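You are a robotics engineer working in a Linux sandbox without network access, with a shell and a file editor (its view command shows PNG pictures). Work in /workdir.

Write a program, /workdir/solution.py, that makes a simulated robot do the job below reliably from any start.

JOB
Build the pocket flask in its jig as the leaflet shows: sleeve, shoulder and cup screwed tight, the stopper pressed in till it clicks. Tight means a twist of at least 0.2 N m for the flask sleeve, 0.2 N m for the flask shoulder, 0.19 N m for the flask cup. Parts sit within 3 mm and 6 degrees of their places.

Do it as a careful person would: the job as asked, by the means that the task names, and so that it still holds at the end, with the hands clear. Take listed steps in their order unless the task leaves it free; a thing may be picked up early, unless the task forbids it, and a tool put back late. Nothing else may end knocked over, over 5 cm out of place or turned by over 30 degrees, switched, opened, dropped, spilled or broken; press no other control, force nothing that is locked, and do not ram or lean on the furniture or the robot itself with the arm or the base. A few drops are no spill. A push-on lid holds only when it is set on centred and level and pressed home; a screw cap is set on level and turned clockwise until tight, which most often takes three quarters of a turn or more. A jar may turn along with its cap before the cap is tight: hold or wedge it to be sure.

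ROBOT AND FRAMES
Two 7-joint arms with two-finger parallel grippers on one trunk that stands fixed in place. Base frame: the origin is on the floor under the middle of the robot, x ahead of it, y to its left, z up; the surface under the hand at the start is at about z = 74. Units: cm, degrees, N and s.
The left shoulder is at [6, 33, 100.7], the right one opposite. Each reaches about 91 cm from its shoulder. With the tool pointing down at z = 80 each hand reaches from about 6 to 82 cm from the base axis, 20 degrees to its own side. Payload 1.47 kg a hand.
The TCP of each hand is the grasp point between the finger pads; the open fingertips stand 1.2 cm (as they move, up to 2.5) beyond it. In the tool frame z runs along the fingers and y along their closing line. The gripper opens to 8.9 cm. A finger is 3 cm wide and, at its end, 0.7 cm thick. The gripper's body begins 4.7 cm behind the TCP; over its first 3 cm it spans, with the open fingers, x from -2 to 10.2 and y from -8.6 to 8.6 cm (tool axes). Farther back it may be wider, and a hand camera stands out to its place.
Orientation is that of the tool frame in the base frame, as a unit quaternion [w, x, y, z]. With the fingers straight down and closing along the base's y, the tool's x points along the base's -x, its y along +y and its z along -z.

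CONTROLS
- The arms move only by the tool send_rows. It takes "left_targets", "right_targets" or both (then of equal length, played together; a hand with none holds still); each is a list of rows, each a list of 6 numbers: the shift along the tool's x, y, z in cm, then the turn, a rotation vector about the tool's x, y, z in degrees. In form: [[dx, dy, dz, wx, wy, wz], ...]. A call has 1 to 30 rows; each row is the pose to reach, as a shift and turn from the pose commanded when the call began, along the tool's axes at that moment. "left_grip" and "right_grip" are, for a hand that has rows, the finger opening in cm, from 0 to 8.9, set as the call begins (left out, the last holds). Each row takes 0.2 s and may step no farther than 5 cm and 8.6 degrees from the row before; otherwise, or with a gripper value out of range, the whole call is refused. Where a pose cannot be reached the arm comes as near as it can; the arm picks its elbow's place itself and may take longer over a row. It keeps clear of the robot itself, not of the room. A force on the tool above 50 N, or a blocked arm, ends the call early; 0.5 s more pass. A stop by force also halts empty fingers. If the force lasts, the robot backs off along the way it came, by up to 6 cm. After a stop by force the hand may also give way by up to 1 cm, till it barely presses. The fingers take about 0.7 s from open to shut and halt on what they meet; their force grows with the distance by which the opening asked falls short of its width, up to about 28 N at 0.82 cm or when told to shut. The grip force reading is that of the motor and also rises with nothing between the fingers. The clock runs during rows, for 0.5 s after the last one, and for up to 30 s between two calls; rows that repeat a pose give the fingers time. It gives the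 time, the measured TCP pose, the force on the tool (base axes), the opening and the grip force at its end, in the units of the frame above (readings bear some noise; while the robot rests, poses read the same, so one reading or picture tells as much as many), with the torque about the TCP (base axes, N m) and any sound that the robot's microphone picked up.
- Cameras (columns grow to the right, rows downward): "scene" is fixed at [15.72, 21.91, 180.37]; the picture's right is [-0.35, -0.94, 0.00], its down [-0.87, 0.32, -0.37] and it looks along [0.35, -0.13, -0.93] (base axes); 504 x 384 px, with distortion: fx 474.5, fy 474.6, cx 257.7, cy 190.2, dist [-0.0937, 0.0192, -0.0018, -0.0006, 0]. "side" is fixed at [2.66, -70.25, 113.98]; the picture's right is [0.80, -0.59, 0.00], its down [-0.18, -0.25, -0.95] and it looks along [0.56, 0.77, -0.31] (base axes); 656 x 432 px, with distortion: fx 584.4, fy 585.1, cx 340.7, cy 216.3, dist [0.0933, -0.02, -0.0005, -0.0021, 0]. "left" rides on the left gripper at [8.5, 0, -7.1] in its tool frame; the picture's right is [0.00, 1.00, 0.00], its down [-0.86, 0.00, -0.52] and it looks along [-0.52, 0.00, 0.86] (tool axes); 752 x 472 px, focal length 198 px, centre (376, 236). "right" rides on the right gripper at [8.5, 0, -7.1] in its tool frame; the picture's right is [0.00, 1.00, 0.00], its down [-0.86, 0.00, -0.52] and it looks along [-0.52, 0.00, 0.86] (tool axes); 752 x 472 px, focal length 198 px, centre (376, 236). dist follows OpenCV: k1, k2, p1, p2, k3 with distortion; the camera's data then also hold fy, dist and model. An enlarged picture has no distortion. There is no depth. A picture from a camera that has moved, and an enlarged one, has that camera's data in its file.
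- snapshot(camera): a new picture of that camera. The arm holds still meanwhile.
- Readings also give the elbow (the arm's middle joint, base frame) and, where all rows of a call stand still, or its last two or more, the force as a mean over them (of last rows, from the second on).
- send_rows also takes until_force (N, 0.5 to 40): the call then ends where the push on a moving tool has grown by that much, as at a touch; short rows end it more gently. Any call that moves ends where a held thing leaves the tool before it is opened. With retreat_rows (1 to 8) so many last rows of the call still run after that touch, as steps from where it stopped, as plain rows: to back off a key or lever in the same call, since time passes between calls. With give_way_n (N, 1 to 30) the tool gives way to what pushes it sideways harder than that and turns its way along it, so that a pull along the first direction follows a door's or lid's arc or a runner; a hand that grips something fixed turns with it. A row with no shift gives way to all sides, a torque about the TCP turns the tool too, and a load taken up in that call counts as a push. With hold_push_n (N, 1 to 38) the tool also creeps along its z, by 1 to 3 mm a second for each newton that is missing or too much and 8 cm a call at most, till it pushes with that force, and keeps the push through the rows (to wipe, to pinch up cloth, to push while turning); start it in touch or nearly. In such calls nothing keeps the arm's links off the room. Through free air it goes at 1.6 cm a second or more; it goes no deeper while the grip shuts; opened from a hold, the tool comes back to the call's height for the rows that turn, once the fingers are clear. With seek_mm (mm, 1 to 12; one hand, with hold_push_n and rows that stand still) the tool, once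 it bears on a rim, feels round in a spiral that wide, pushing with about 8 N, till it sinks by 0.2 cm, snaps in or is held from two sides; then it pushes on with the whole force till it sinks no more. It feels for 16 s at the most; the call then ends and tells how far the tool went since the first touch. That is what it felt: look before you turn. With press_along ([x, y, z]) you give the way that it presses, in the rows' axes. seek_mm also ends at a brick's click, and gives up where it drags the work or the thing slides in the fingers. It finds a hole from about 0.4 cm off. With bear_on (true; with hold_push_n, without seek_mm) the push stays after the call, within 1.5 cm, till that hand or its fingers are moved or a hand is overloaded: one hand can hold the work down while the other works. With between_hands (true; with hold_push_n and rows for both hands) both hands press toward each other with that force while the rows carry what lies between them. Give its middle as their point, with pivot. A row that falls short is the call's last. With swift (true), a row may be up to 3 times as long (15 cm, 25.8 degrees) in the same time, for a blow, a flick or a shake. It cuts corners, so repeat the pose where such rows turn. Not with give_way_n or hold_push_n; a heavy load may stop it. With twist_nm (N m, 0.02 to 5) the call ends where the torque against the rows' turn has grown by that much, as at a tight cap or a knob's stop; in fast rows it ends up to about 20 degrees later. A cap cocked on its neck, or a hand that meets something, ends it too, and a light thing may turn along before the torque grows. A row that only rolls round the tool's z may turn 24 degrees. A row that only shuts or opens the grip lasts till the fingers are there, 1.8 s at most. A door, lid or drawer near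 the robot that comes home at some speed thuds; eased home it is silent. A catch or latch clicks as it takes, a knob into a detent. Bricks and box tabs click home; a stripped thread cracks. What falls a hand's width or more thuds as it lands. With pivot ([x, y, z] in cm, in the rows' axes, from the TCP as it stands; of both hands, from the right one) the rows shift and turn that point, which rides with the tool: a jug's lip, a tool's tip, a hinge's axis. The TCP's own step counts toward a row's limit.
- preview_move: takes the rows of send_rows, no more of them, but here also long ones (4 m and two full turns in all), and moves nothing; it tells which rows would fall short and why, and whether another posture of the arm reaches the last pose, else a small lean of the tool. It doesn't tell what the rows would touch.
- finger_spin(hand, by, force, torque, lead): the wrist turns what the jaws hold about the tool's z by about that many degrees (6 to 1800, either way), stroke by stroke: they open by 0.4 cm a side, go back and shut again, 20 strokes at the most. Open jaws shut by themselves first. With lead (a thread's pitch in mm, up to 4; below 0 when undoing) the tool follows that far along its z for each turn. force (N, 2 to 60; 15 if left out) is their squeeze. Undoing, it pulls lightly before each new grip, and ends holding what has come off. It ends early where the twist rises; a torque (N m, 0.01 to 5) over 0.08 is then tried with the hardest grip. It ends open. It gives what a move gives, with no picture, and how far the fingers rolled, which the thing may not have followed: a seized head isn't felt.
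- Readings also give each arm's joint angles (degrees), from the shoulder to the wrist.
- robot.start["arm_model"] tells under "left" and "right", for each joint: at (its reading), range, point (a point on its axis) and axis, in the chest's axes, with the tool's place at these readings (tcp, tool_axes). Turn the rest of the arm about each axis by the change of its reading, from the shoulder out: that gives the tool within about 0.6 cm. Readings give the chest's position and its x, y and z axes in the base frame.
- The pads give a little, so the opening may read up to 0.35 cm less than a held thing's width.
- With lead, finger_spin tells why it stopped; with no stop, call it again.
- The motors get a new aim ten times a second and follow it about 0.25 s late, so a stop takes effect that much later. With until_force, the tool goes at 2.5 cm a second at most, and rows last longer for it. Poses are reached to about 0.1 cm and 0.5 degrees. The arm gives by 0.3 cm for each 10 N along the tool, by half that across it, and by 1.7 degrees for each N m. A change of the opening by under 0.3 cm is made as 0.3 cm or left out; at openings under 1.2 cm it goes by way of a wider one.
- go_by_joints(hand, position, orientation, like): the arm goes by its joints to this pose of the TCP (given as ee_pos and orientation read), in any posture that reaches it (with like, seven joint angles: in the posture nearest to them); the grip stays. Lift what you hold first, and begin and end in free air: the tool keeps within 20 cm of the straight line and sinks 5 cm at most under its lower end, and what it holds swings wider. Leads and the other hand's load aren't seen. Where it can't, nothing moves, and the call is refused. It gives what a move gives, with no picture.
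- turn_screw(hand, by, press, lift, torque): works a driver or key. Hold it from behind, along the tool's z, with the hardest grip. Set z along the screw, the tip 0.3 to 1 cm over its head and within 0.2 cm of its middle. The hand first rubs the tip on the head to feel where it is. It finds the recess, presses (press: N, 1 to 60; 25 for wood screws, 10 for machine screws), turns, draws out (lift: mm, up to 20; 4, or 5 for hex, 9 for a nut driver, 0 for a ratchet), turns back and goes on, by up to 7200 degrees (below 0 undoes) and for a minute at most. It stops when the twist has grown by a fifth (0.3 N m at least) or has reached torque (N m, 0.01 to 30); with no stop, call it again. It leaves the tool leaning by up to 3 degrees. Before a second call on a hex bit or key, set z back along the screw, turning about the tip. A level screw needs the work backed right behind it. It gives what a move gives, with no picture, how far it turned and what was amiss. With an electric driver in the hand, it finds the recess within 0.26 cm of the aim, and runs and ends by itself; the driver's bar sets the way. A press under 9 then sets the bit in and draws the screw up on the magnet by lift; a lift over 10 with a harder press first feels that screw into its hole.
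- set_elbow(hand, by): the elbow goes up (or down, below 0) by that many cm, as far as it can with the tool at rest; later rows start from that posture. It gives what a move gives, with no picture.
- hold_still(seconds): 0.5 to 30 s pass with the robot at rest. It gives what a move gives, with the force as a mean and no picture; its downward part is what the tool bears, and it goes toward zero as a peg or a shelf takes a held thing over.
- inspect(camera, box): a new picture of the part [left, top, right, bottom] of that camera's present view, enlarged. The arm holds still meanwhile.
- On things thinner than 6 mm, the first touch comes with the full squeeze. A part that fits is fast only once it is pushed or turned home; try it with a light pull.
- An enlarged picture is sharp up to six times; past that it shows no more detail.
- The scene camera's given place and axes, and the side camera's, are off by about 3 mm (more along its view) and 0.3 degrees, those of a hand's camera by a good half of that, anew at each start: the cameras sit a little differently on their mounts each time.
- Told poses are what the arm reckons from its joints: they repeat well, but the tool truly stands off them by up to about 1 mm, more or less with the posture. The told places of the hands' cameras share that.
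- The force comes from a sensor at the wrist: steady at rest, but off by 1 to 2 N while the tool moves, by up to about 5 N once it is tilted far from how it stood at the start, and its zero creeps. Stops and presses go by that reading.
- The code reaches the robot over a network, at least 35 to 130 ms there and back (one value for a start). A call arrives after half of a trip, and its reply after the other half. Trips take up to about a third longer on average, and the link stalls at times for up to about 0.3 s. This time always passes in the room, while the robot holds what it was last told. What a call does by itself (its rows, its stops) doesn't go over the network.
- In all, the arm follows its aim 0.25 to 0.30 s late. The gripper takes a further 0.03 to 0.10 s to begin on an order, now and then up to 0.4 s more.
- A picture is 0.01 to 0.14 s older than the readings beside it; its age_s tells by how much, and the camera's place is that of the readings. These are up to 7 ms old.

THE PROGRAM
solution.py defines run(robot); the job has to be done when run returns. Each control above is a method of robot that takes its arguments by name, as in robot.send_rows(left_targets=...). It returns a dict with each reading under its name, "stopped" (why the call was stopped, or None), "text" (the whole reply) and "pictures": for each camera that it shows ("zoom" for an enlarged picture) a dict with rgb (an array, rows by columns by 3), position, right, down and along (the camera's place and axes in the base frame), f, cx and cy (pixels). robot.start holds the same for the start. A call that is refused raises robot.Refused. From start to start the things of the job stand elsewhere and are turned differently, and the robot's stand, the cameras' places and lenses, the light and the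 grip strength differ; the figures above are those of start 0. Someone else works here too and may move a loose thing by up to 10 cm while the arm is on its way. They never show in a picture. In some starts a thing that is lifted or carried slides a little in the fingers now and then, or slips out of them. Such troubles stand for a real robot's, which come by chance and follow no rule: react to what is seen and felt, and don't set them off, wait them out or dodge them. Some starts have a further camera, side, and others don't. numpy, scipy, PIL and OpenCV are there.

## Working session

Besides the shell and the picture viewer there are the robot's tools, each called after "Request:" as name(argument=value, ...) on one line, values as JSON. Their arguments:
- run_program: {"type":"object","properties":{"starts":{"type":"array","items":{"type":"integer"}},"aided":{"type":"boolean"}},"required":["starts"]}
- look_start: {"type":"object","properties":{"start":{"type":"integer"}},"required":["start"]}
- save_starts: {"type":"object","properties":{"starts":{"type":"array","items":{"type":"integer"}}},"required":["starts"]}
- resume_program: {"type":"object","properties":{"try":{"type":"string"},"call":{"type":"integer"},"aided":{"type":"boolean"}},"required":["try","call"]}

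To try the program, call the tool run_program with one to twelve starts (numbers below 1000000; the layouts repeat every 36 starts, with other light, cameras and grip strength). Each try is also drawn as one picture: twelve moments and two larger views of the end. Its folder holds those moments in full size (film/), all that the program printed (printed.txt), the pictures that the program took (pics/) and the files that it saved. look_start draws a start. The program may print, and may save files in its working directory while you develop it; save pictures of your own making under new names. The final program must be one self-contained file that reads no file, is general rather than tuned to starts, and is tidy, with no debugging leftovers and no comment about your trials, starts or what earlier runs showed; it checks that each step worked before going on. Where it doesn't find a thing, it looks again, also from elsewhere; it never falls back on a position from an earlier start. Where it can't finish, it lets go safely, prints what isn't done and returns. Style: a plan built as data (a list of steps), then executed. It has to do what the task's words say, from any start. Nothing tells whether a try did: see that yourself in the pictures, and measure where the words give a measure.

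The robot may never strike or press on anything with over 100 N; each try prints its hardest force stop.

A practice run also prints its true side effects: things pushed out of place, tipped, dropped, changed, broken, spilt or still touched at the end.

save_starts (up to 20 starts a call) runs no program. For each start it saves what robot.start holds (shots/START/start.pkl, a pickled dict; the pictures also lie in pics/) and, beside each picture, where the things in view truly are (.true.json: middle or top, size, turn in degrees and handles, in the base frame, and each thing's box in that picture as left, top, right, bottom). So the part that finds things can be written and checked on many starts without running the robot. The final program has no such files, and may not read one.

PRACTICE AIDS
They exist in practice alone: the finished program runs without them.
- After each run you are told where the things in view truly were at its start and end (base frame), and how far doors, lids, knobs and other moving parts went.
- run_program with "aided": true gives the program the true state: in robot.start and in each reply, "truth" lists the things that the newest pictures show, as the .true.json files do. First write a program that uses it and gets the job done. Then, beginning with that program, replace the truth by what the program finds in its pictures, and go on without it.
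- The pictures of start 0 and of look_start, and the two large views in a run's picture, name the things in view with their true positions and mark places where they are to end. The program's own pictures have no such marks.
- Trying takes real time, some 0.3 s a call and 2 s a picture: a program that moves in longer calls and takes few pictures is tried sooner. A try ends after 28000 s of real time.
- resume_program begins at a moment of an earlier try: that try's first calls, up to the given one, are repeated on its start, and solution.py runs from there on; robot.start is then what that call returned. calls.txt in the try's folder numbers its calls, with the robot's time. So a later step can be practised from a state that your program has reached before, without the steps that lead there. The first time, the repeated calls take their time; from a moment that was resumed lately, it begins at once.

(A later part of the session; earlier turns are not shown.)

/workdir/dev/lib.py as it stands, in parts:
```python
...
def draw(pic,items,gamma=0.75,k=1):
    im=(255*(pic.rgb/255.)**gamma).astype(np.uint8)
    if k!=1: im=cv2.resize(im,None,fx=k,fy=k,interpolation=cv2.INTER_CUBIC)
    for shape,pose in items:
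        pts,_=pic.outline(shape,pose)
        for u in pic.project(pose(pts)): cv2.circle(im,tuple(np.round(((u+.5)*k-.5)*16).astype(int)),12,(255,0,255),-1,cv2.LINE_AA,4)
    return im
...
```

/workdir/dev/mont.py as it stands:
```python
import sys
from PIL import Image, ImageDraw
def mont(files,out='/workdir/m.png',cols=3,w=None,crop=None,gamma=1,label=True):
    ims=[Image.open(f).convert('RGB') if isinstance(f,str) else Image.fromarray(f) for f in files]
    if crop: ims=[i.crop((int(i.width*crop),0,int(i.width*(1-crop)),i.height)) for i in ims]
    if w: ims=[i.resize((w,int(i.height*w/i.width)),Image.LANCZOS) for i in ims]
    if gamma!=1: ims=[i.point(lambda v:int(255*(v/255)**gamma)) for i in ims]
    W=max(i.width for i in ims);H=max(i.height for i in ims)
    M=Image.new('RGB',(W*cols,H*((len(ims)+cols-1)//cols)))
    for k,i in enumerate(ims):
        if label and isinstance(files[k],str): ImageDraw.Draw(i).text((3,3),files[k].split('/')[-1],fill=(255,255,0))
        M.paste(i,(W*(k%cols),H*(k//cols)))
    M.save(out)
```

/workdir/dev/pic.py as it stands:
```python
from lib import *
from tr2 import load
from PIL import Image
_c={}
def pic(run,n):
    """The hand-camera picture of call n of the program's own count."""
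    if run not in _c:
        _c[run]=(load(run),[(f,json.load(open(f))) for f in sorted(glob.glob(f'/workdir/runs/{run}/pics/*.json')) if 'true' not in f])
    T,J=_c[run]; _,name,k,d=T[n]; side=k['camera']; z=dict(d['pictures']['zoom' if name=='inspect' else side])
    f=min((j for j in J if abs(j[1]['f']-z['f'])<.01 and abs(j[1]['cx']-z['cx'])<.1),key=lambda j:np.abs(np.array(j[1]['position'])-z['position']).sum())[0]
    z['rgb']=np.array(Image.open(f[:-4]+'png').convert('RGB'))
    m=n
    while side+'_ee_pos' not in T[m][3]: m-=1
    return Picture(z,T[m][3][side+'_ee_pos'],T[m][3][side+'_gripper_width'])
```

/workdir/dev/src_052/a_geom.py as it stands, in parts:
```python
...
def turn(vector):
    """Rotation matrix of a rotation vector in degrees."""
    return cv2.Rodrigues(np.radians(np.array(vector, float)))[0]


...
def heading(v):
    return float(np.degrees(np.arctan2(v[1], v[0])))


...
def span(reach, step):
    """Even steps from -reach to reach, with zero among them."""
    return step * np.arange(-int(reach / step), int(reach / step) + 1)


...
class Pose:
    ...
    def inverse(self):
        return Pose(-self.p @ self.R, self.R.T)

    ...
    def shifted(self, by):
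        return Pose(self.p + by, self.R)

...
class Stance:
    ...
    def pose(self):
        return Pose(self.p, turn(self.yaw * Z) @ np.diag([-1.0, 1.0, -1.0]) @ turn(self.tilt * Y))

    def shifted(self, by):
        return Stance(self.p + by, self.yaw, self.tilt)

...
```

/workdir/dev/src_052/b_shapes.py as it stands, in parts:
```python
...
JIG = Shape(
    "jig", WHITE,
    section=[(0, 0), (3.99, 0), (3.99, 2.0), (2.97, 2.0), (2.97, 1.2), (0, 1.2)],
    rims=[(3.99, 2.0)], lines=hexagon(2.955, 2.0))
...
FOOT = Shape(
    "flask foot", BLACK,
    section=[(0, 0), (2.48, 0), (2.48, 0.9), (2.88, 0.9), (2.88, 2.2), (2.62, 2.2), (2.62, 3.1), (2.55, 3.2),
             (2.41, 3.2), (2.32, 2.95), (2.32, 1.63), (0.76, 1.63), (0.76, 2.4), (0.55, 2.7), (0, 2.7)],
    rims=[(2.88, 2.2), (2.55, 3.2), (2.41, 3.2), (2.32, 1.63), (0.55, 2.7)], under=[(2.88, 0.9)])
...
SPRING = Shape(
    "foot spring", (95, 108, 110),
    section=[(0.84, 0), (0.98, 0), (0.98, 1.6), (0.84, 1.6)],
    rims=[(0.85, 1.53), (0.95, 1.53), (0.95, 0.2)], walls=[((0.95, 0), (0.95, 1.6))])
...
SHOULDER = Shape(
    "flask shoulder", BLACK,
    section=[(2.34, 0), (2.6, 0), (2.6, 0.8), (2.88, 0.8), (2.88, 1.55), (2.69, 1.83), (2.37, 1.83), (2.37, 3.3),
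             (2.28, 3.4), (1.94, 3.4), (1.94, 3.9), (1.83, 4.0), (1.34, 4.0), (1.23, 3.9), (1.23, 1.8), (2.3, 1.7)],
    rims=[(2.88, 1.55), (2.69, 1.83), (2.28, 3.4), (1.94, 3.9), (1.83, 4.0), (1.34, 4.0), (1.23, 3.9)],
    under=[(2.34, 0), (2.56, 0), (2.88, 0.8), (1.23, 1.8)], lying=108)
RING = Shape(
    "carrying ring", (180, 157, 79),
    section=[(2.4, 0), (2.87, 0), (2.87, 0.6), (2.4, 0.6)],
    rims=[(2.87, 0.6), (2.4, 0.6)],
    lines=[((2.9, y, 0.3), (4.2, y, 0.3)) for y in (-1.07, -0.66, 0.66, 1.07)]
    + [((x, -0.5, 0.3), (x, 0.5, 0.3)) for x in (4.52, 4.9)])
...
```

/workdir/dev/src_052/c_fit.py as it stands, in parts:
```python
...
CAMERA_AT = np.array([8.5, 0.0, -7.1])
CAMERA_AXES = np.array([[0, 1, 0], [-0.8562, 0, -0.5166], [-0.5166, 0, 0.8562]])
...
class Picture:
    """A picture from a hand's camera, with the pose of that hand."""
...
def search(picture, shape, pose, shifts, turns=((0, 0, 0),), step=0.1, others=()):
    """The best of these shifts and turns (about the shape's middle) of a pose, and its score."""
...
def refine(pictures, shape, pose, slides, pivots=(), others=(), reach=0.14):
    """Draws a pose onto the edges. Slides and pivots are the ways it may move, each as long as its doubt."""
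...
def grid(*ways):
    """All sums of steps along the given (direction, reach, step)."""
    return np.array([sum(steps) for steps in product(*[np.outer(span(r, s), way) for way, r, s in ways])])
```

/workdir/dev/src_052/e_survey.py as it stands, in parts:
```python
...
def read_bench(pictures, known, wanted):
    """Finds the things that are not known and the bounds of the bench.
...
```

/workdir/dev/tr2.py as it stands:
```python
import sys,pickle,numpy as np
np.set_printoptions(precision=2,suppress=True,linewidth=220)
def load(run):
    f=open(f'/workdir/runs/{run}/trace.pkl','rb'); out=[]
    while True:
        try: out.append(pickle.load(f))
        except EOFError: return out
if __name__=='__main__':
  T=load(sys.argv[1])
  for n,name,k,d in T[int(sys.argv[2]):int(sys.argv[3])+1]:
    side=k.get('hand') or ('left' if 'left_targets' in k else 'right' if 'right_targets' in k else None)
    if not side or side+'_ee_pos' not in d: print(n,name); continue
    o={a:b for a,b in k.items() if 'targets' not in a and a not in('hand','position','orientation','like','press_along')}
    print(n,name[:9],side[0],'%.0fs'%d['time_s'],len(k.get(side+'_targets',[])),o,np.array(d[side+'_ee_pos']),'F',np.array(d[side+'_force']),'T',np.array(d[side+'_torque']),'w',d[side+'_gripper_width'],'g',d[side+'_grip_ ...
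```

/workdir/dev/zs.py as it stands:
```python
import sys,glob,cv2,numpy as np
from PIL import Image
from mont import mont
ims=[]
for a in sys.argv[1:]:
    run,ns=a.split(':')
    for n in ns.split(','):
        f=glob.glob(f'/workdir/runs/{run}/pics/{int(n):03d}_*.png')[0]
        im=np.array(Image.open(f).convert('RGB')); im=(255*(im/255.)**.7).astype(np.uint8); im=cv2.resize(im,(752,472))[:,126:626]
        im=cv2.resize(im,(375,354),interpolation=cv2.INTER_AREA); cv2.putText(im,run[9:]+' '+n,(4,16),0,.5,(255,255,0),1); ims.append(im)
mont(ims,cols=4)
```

View /workdir/m.png

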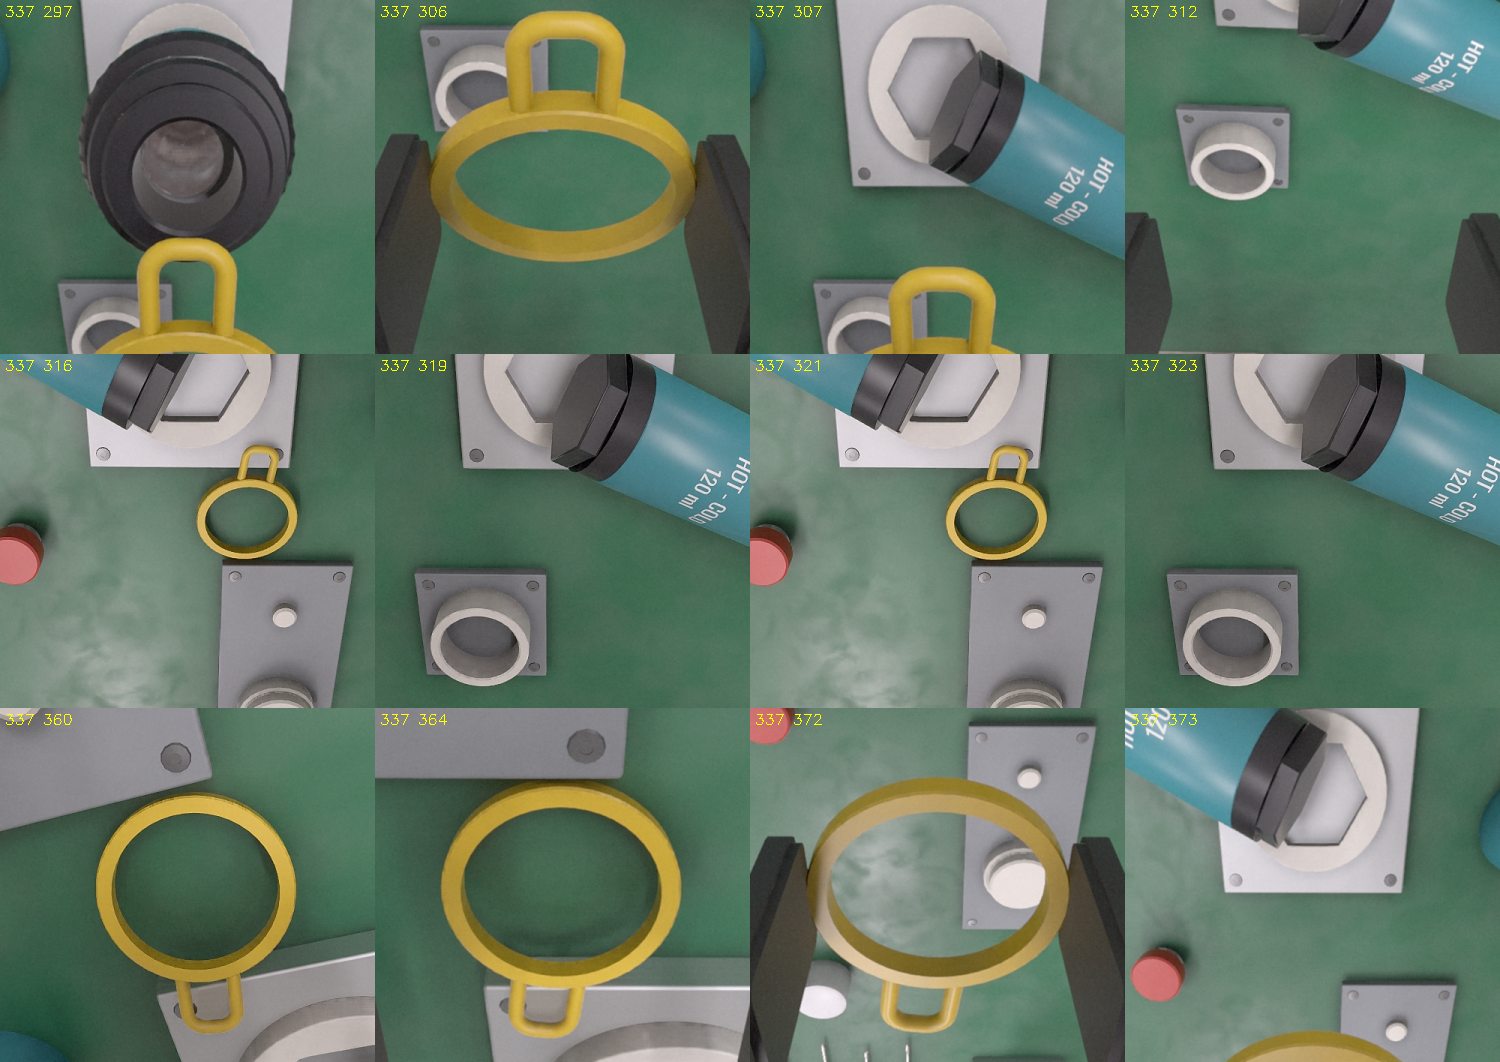

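```bash
cd /workdir/dev; cat >> pic.py <<'P'
def shot(run,n,opening=8.9):
    f=glob.glob(f'/workdir/runs/{run}/pics/{n:03d}_*.png')[0]; z=json.load(open(f[:-3]+'json')); z['rgb']=np.array(Image.open(f).convert('RGB'))
    A=Rotation.from_matrix(np.array([z['right'],z['down'],z['along']])).as_matrix()
    return Picture(z,np.array(z['position'])-A.T@CAMERA_AXES@CAMERA_AT,opening)
def stance_of(p): return p.tool.p.round(2),round(heading(p.tool.R[:,1])-90,1),round(np.degrees(np.arctan2(p.tool.R[2,0],-p.tool.R[2,2])),1)
P
python3 - <<'P'
from pic import *
r='052_start337'; ims=[]
for n in (287,290,296,297,306): print(n,stance_of(shot(r,n)))
p=shot(r,290,7.3); pose=Pose(np.array([57.5,-19.55,75.95]),turn(-90*Z)); g,_=search(p,RING,pose,grid((X,1.2,.1),(Y,1.2,.1))); f=refine([p],RING,g,[X,Y,Z],[3*X,3*Y,3*Z]); print('loose',f.pose.p,f.pose.axis,f.match); ims.append(draw(p,[(RING,f.pose)]))
for n in (296,306):
    p=shot(r,n,5.7); pose=Pose(p.tool([0,0,2.1]),turn(-90*Z)); ac=p.tool.R[:,1]; ah=np.cross(ac,Z)
    g,_=search(p,RING,pose,grid((ah,1.2,.1),(Z,.8,.1)),span(24,2)[:,None]*ac); f=refine([p],RING,g,[ah,.1*ac,Z],[5*ac,3*Z,2*ah]); print(n,p.tool.inverse(f.pose.p),f.pose.axis,heading(f.pose.R[:,0]),f.match); ims.append(draw(p,[(RING,f.pose)]))
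p=shot(r,297,5.7); pose=Pose(np.array([51.5,4,90.1])); g,_=search(p,SHOULDER,pose,grid((X,.4,.05),(Y,.4,.05))); f=refine([p],SHOULDER,g,[X,Y]); print('mark',f.pose.p,f.match); ims.append(draw(p,[(SHOULDER,f.pose)]))
mont([np.ascontiguousarray(i[:,76:676]) for i in ims],cols=2)
P
```

```text
287 (array([51.46,  3.98, 98.62]), -224.7, np.float64(-0.4))
290 (array([ 57.6 , -19.6 ,  81.08]), -269.8, np.float64(-0.2))
296 (array([51.52,  9.47, 98.1 ]), -270.0, np.float64(-0.1))
297 (array([51.52,  9.46, 98.09]), -270.0, np.float64(-0.1))
306 (array([51.45,  9.53, 98.04]), 90.0, np.float64(-0.1))
loose [ 57.51 -19.61  76.21] [-0. -0.  1.] 0.9224806201550387
296 [ 0.1  -0.03  2.05] [ 0. -0.  1.] -89.78210947163399 0.8695652173913043
306 [ 0.19 -0.02  1.97] [0.   0.24 0.97] -90.69173559176085 0.8181818181818182
mark [51.5   3.95 90.1 ] 0.5537848605577689
```

View /workdir/m.png

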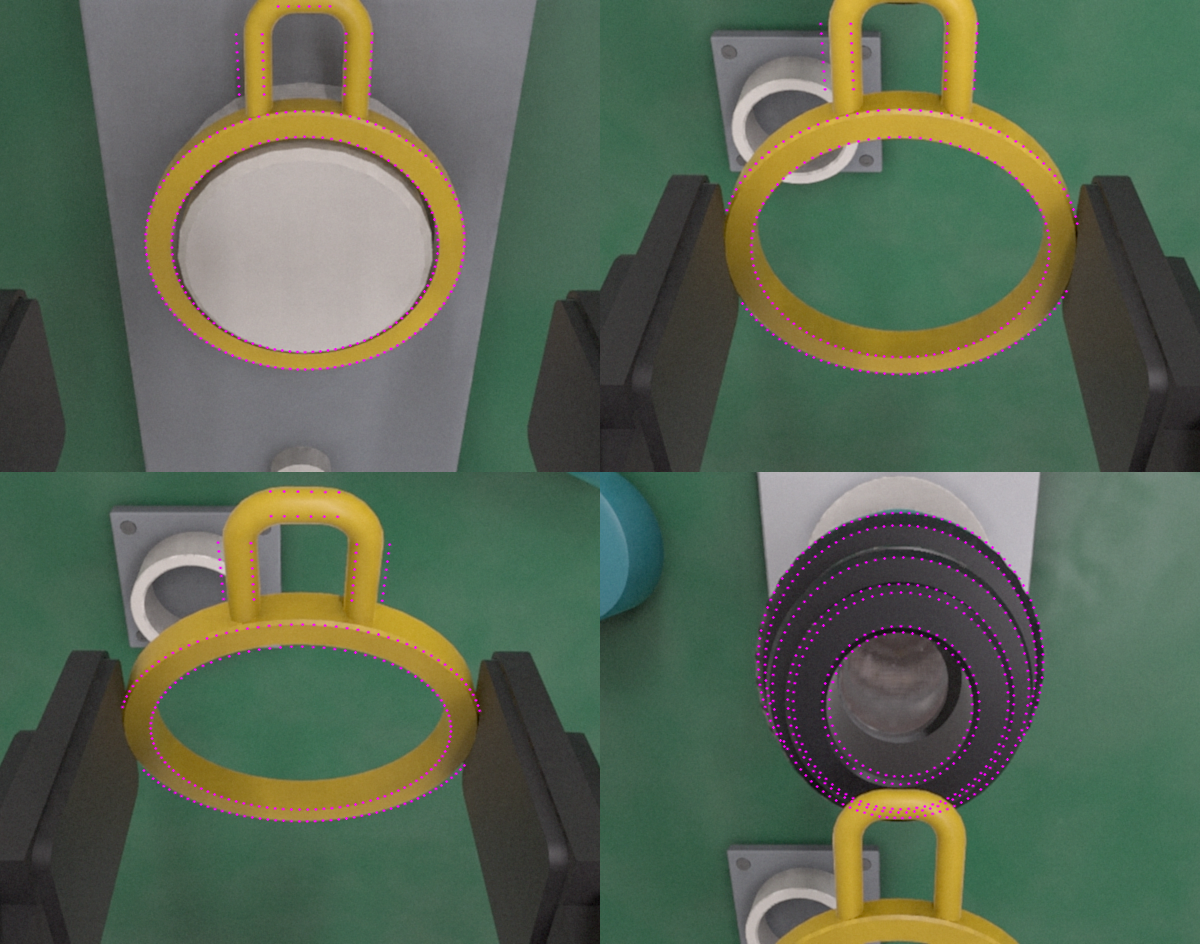

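```bash
cd /workdir; for f in runs/0[3-5]*/log.txt; do awk -v r=${f:5:13} '/ way carrying ring/{on=1;s=""} on&&/ (put|firm|seek) /{sub(/^ \[[0-9]+ [0-9]+s\] /,"");s=s" | "substr($0,1,90)} on&&/TRUTH after carrying/{sub(/.*ring /,"");print r s" => "$0; on=0} on&&/ way flask stopper/{print r s; on=0}' $f; done | tr -s ' ' | cut -c1-230; for s in 336 338 339 340 341 342 343 346 347; do python3 - $s <<'P'
import sys
L=[l.split() for l in open(f'/workdir/runs/052_start{sys.argv[1]}/calls.txt') if l[0].isdigit()]
print(sys.argv[1],[(L[i][0],round(float(L[i-1][1])-float(L[i-2][1]),1)) for i in range(2,len(L)) if L[i][3]=='go_by_joints' and float(L[i][1])-float(L[i-1][1])<1.0 and int(L[i][0])>50])
P
done
```

```text
030_start224/ | put [-0.036 0.06 17.864] [-0.3 -0.2 0.8]
030_start230/ | put [-0.036 0.043 17.908] [-0.7 -0.1 0.7]
030_start234/ | put [ 0.083 0.037 17.833] [-0.1 0. 0.4]
030_start239/ | put [ 0.053 0.084 17.875] [ 0.5 -0.5 0.1]
030_start241/ | put [ 0.031 0.06 17.854] [ 0.2 -0.1 0.5]
030_start243/ | put [ 0.097 -0.058 17.874] [ 0. -0.1 -0.3]
030_start244/ | put [ 0.067 -0.047 19.313] [ 0. -0.2 -0.4] | firm [ 0.034 -0.034 17.843] [-0.81 -0.92 4.93]
030_start245/ | put [ 0.044 0.03 17.857] [ 0.1 0.4 -0.1]
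030_start249/ | put [ 0.061 0.076 17.824] [0. 0. 0.4]
032_start255/ | put [-0.054 -0.078 17.867] [-0.4 0.1 -0.3] => [51.5, -2.0, 92.1] -89.0 tilt 0 [91.8, 92.4]
032_start259/ | put [-0.043 0.128 17.845] [-0.1 0. 1.2] => [56.5, 12.9, 92.1] -89.0 tilt 0 [91.8, 92.4]
032_start263/ | put [ 0.001 0.016 19.213] [ 0.3 -0.7 0.4] | firm [ 0.061 0.116 18.903] [-0.6 -1.2 1. ] | seek [-0.164 -0.008 18.842] [ 0.3 -1. 1.4] None | put [ 0.05 -0.074 17.813] [-0.31 -1.32 3.56] => [51.6, 2.9, 92.1] -87.0 til
032_start265/ | put [ 0.102 -0.024 19.364] [ 0.2 -0.1 0. ] | firm [ 0.047 0.064 17.863] [-0.72 -1.2 5.43] => [51.5, 3.0, 92.1] -90.0 tilt 0 [91.8, 92.4]
040_start257/ | put [ 0.003 -0.041 17.838] [ 0.2 -0.8 0.6] => [56.5, 3.0, 92.1] -88.0 tilt 0 [91.8, 92.4]
040_start261/ | put [ 0.09 -0.035 17.836] [-0.7 -0.3 0.1] => [56.5, 3.0, 92.1] -89.0 tilt 0 [91.8, 92.4]
040_start276/ | put [-0.02 0. 17.816] [ 0.4 0.5 -0.1] => [66.5, -7.1, 92.1] -88.0 tilt 0 [91.8, 92.4]
040_start278/ | put [-0.064 -0.026 17.86 ] [0. 0.2 1. ] => [61.5, 3.0, 92.1] -89.0 tilt 0 [91.8, 92.4]
040_start282/ | put [-0.021 0.089 17.864] [-0.3 0.6 0.3] => [56.5, 12.9, 92.1] -88.0 tilt 0 [91.8, 92.4]
040_start283/ | put [ 0.002 -0.064 19.271] [-1. -1. 0.6] | firm [ 0.036 -0.057 17.861] [-1.57 -1.48 4.75] => [56.6, -7.0, 92.1] -88.0 tilt 0 [91.8, 92.4]
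040_start288/ | put [ 0.101 0.049 19.217] [ 0.8 -0.2 0.1] | firm [ 0.042 0.048 17.766] [ 0.67 -0.09 2.7 ] => [56.6, 8.0, 92.1] -89.0 tilt 0 [91.8, 92.4]
040_start292/ | put [-0.018 -0.005 17.857] [-0.4 -0.4 0. ] => [51.5, -2.0, 92.1] -89.0 tilt 0 [91.8, 92.4]
040_start306/ | put [ 0.022 0.022 17.861] [-0.1 0.5 0.4] => [66.5, 2.9, 92.1] -88.0 tilt 0 [91.8, 92.4]
040_start320/ | put [ 0.001 -0.019 17.843] [-0.1 0.2 0.2] => [56.5, 3.0, 92.1] -90.0 tilt 0 [91.8, 92.4]
040_start322/ | put [-0.027 0.084 17.841] [ 0. -0.1 0.9] => [56.5, -2.1, 92.1] -87.0 tilt 0 [91.8, 92.4]
040_start323/ | put [ 0.052 -0.007 17.888] [-0.5 -0.5 0.5] => [51.6, 3.0, 92.1] -89.0 tilt 0 [91.8, 92.4]
043_start330/ | put [ 0.043 0.067 17.847] [0.5 0.7 0.9] => [61.5, 12.9, 92.1] -88.0 tilt 0 [91.8, 92.4]
049_start3/lo | put [ 0.023 -0.096 17.871] [ 1.3 -0.7 0.6] => [51.5, -2.0, 92.1] -89.0 tilt 0 [91.8, 92.4]
336 [('184', 18.4), ('257', 2.6)]
338 [('270', 2.6)]
339 [('279', 2.7)]
340 [('288', 2.7)]
341 [('280', 2.6)]
342 [('271', 2.6)]
343 [('245', 2.7)]
346 [('300', 2.6)]
347 [('284', 2.7)]
```

```bash
cd /workdir/dev; python3 zs.py 052_start344:59,63,115,118 052_start345:96,102,103,109,115,126,128,139
```

```text
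(no output)
```

View /workdir/m.png

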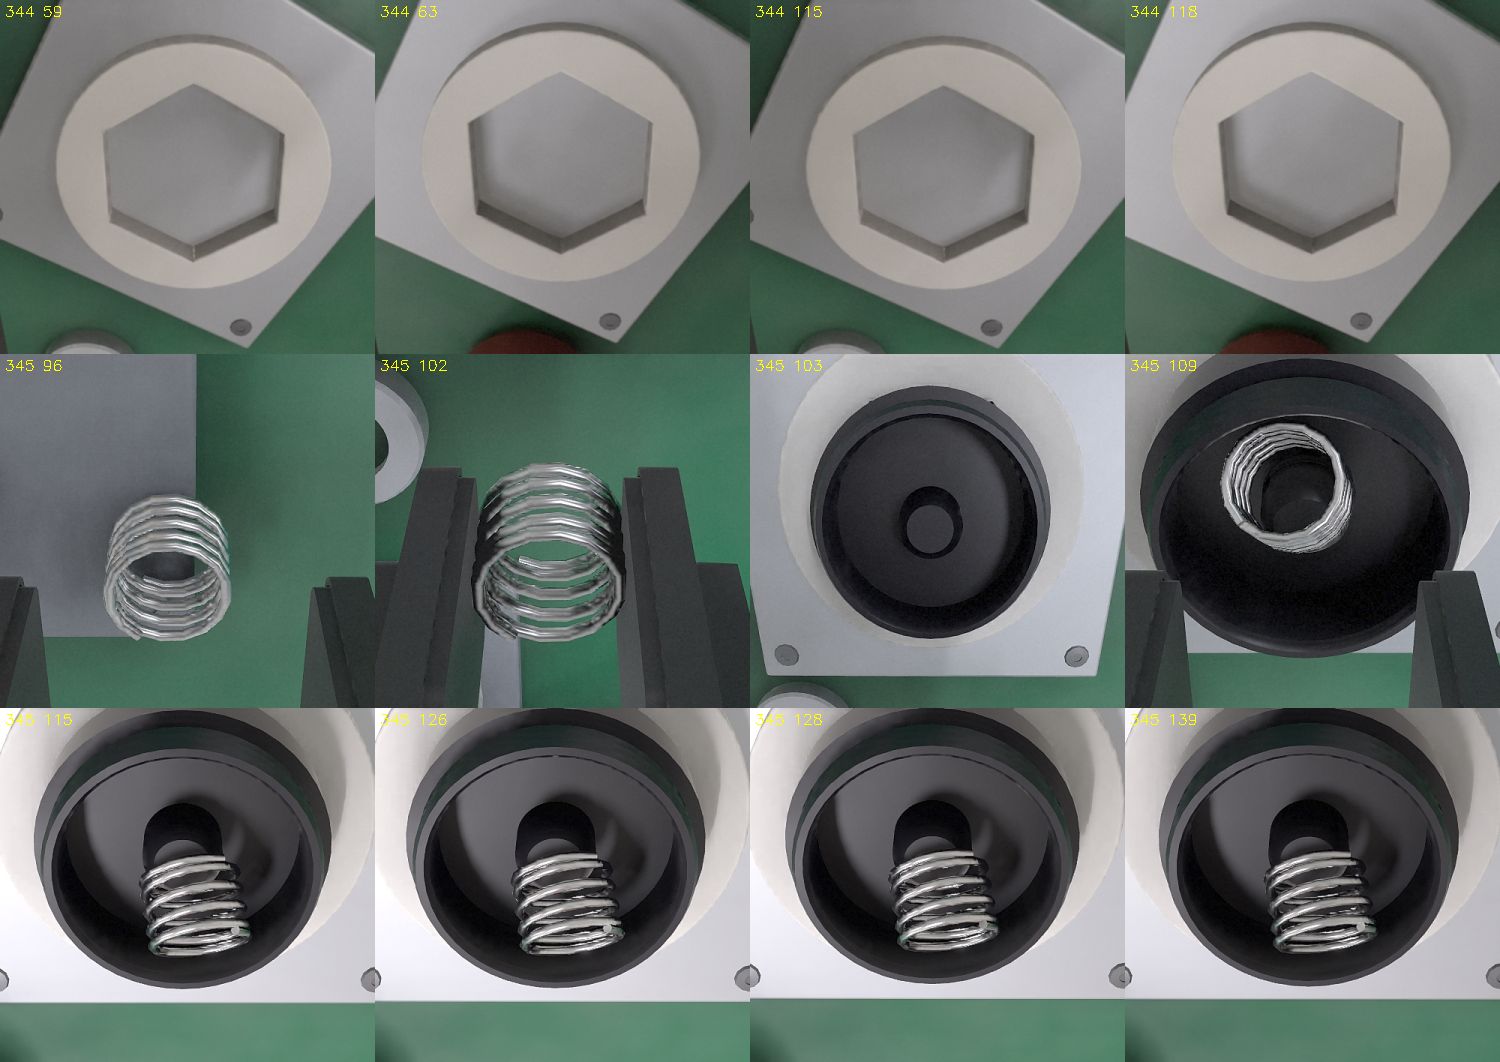

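```bash
cd /workdir/dev; python3 - <<'P'
from pic import *
ims=[]
r='052_start344'
pics=[shot(r,n) for n in (7,10,12,14,17,20,27,31,33,35,38,40)]
b=read_bench(pics,{},FOOT)[0]; J=b.things[JIG]; print(J.p,heading(J.R[:,0]))
for n in (59,63):
    p=shot(r,n,7); g,s=search(p,JIG,J,grid((X,1.,.1),(Y,1.,.1)),span(6,2)[:,None]*Z); f=refine([p],JIG,g,[X,Y,Z],[3*Z]); print(n,g.p,s,f.pose.p,heading(f.pose.R[:,0]),f.match); ims.append(draw(p,[(JIG,f.pose)]))
r='052_start345'
for n in (96,102,103,109): print(n,stance_of(shot(r,n)))
p=shot(r,96,3.6); pose=Pose(np.array([58.9,-10.2,74.8])); g,s=search(p,SPRING,pose,grid((X,1.2,.1),(Y,1.2,.1))); f=refine([p],SPRING,g,[X,Y],[3*Z]); print('loose',f.pose.p,f.match); ims.append(draw(p,[(SPRING,f.pose)]))
p=shot(r,102,1.9); pose=Pose(p.tool([0,0,2.54+1.0])); f=refine([p],SPRING,pose,[.1*p.tool.R[:,1],.02*Z]); print('held',p.tool.inverse(f.pose.p),f.match); ims.append(draw(p,[(SPRING,f.pose)]))
mont([np.ascontiguousarray(i[:,76:676]) for i in ims],cols=2)
P
sed -n '73,88p' ../runs/052_start345/calls.txt | tr '\n' ';'
```

```text
[61.8 -1.2 74. ] 0.0
59 [61.5 -1.3 74. ] 0.5293001824206865 [61.38 -1.02 73.59] -0.30126791713831136 0.99644128113879
63 [61.3 -0.9 74. ] 0.5178777885707961 [61.35 -0.88 74.  ] -0.036039863000088455 0.4626334519572954
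96 (array([ 58.79, -10.27,  80.11]), 90.0, np.float64(-0.1))
102 (array([56.55,  9.46, 83.61]), -270.0, np.float64(0.0))
103 (array([56.55,  9.46, 83.61]), -270.0, np.float64(0.0))
109 (array([56.53,  3.9 , 83.54]), -270.0, np.float64(-0.2))
loose [ 59.21 -10.11  74.8 ] 0.8426966292134831
held [0.   0.01 3.52] 0.7105263157894737
73 190.4 s send_rows;74 200.6 s send_rows;75 200.6 s inspect;76 201.8 s send_rows;77 203.4 s send_rows;78 205.2 s send_rows;79 206.8 s send_rows;80 209.2 s send_rows;81 209.3 s inspect;82 209.4 s inspect;83 211.4 s send_rows;84 214.0 s send_rows;85 215.6 s send_rows;86 217.0 s send_rows;87 217.0 s inspect;88 225.8 s send_rows;
```

View /workdir/m.png

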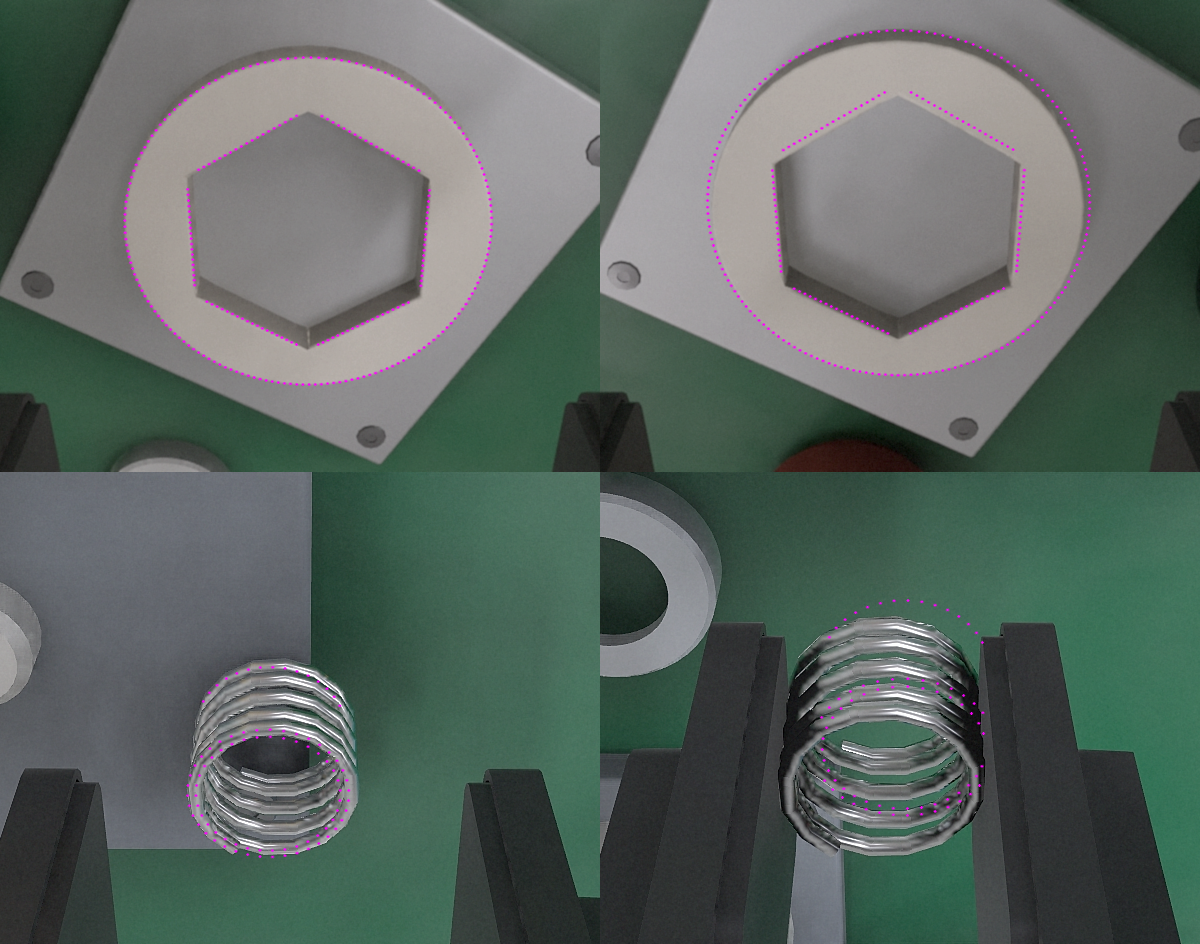

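```bash
cd /workdir/dev; cat >> pic.py <<'P'
def calib(run,ns,J):
    fits,axes=[],[]
    for n in ns:
        p=shot(run,n,7); g,_=search(p,JIG,J,grid((X,1.,.1),(Y,1.,.1),(Z,.6,.2)),span(6,2)[:,None]*Z); fits.append(refine([p],JIG,g,[X,Y,Z],[3*Z])); axes.append(p.tool.R)
    a=np.linalg.lstsq(np.vstack([np.c_[X,Y,-R] for R in axes]),np.concatenate([f.pose.p-74*Z for f in fits]),rcond=None)[0]
    return a[:2],a[2:],[round(f.match,2) for f in fits]
def cshot(run,n,opening,mount):
    p=shot(run,n,opening); p.eye=p.tool(CAMERA_AT+mount); return p
P
python3 - <<'P'
from pic import *
ims=[]; r='052_start345'; J=Pose(np.array([56.5,4,74.]))
print(calib('052_start344',(59,63),Pose(np.array([61.8,-1.2,74.]))))
R=calib(r,(58,62),J); L=calib(r,(68,72),J); print(R,L)
pics=[shot(r,n) for n in (7,10,12,14,17,20,27,31,33,35,38,40)]
b=read_bench(pics,{},FOOT)[0]; print(b.things[SPRING].p)
for side,(ax,m,_) in (('R',R),('L',L)):
    p=cshot(r,96,3.6,m); pose=b.things[SPRING]; g,s=search(p,SPRING,pose,grid((X,1.2,.1),(Y,1.2,.1))); f=refine([p],SPRING,g,[X,Y],[3*Z]); print(side,'loose',f.pose.p,f.match)
    if side=='R':
        ims.append(draw(p,[(SPRING,f.pose)]))
    p=cshot(r,102,1.9,m); pose=Pose(p.tool([0,0,2.54+1.0])); f=refine([p],SPRING,pose,[.1*p.tool.R[:,1],.02*Z]); print('held',p.tool.inverse(f.pose.p),f.match)
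    g,_=search(p,SPRING,pose.shifted(-.4*Z),grid((Z,1.2,.1))); f2=refine([p],SPRING,g,[.1*p.tool.R[:,1],Z]); print('slid',p.tool.inverse(f2.pose.p),f2.match)
    g,_=search(p,SPRING,pose,grid((Z,1.2,.05),(p.tool.R[:,0],.8,.05)),step=.05); f3=refine([p],SPRING,g,[.1*p.tool.R[:,1],Z,p.tool.R[:,0]]); print('free',p.tool.inverse(f3.pose.p),f3.match)
    if side=='R': ims+=[draw(p,[(SPRING,x.pose)]) for x in (f,f2,f3)]
    p=cshot(r,103,1.9,m); pose=Pose(np.r_[ax,75.2]); g,_=search(p,FOOT,pose,grid((X,.25,.05),(Y,.25,.05)),step=.05); f=refine([p],FOOT,g,[.2*X,.2*Y],reach=.08); print('mark',f.pose.p,f.match)
mont([np.ascontiguousarray(i[:,176:576]) for i in ims],cols=4)
P
```

```text
(array([61.43, -1.09]), array([ 0.08, -0.01, -0.4 ]), [1.0, 0.96])
(array([56.49,  3.94]), array([-0.02,  0.23,  0.32]), [0.99, 1.0]) (array([56.56,  3.81]), array([-0.25,  0.14,  0.14]), [1.0, 0.98])
[ 58.8 -10.2  74. ]
R loose [58.89 -9.68 74.  ] 0.8764044943820225
held [-0.    0.03  3.54] 0.9473684210526315
slid [ 0.   -0.03  3.2 ] 0.7466666666666667
free [0.65 0.01 2.64] 0.948051948051948
mark [56.5   3.95 75.2 ] 0.9540816326530612
L loose [58.99 -9.5  74.  ] 0.8651685393258427
held [ 0.   -0.01  3.51] 0.7671232876712328
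slid [ 0.   -0.03  2.86] 0.9459459459459459
free [0.28 0.   2.62] 0.9078947368421053
mark [56.55  4.09 75.2 ] 0.5050761421319797
```

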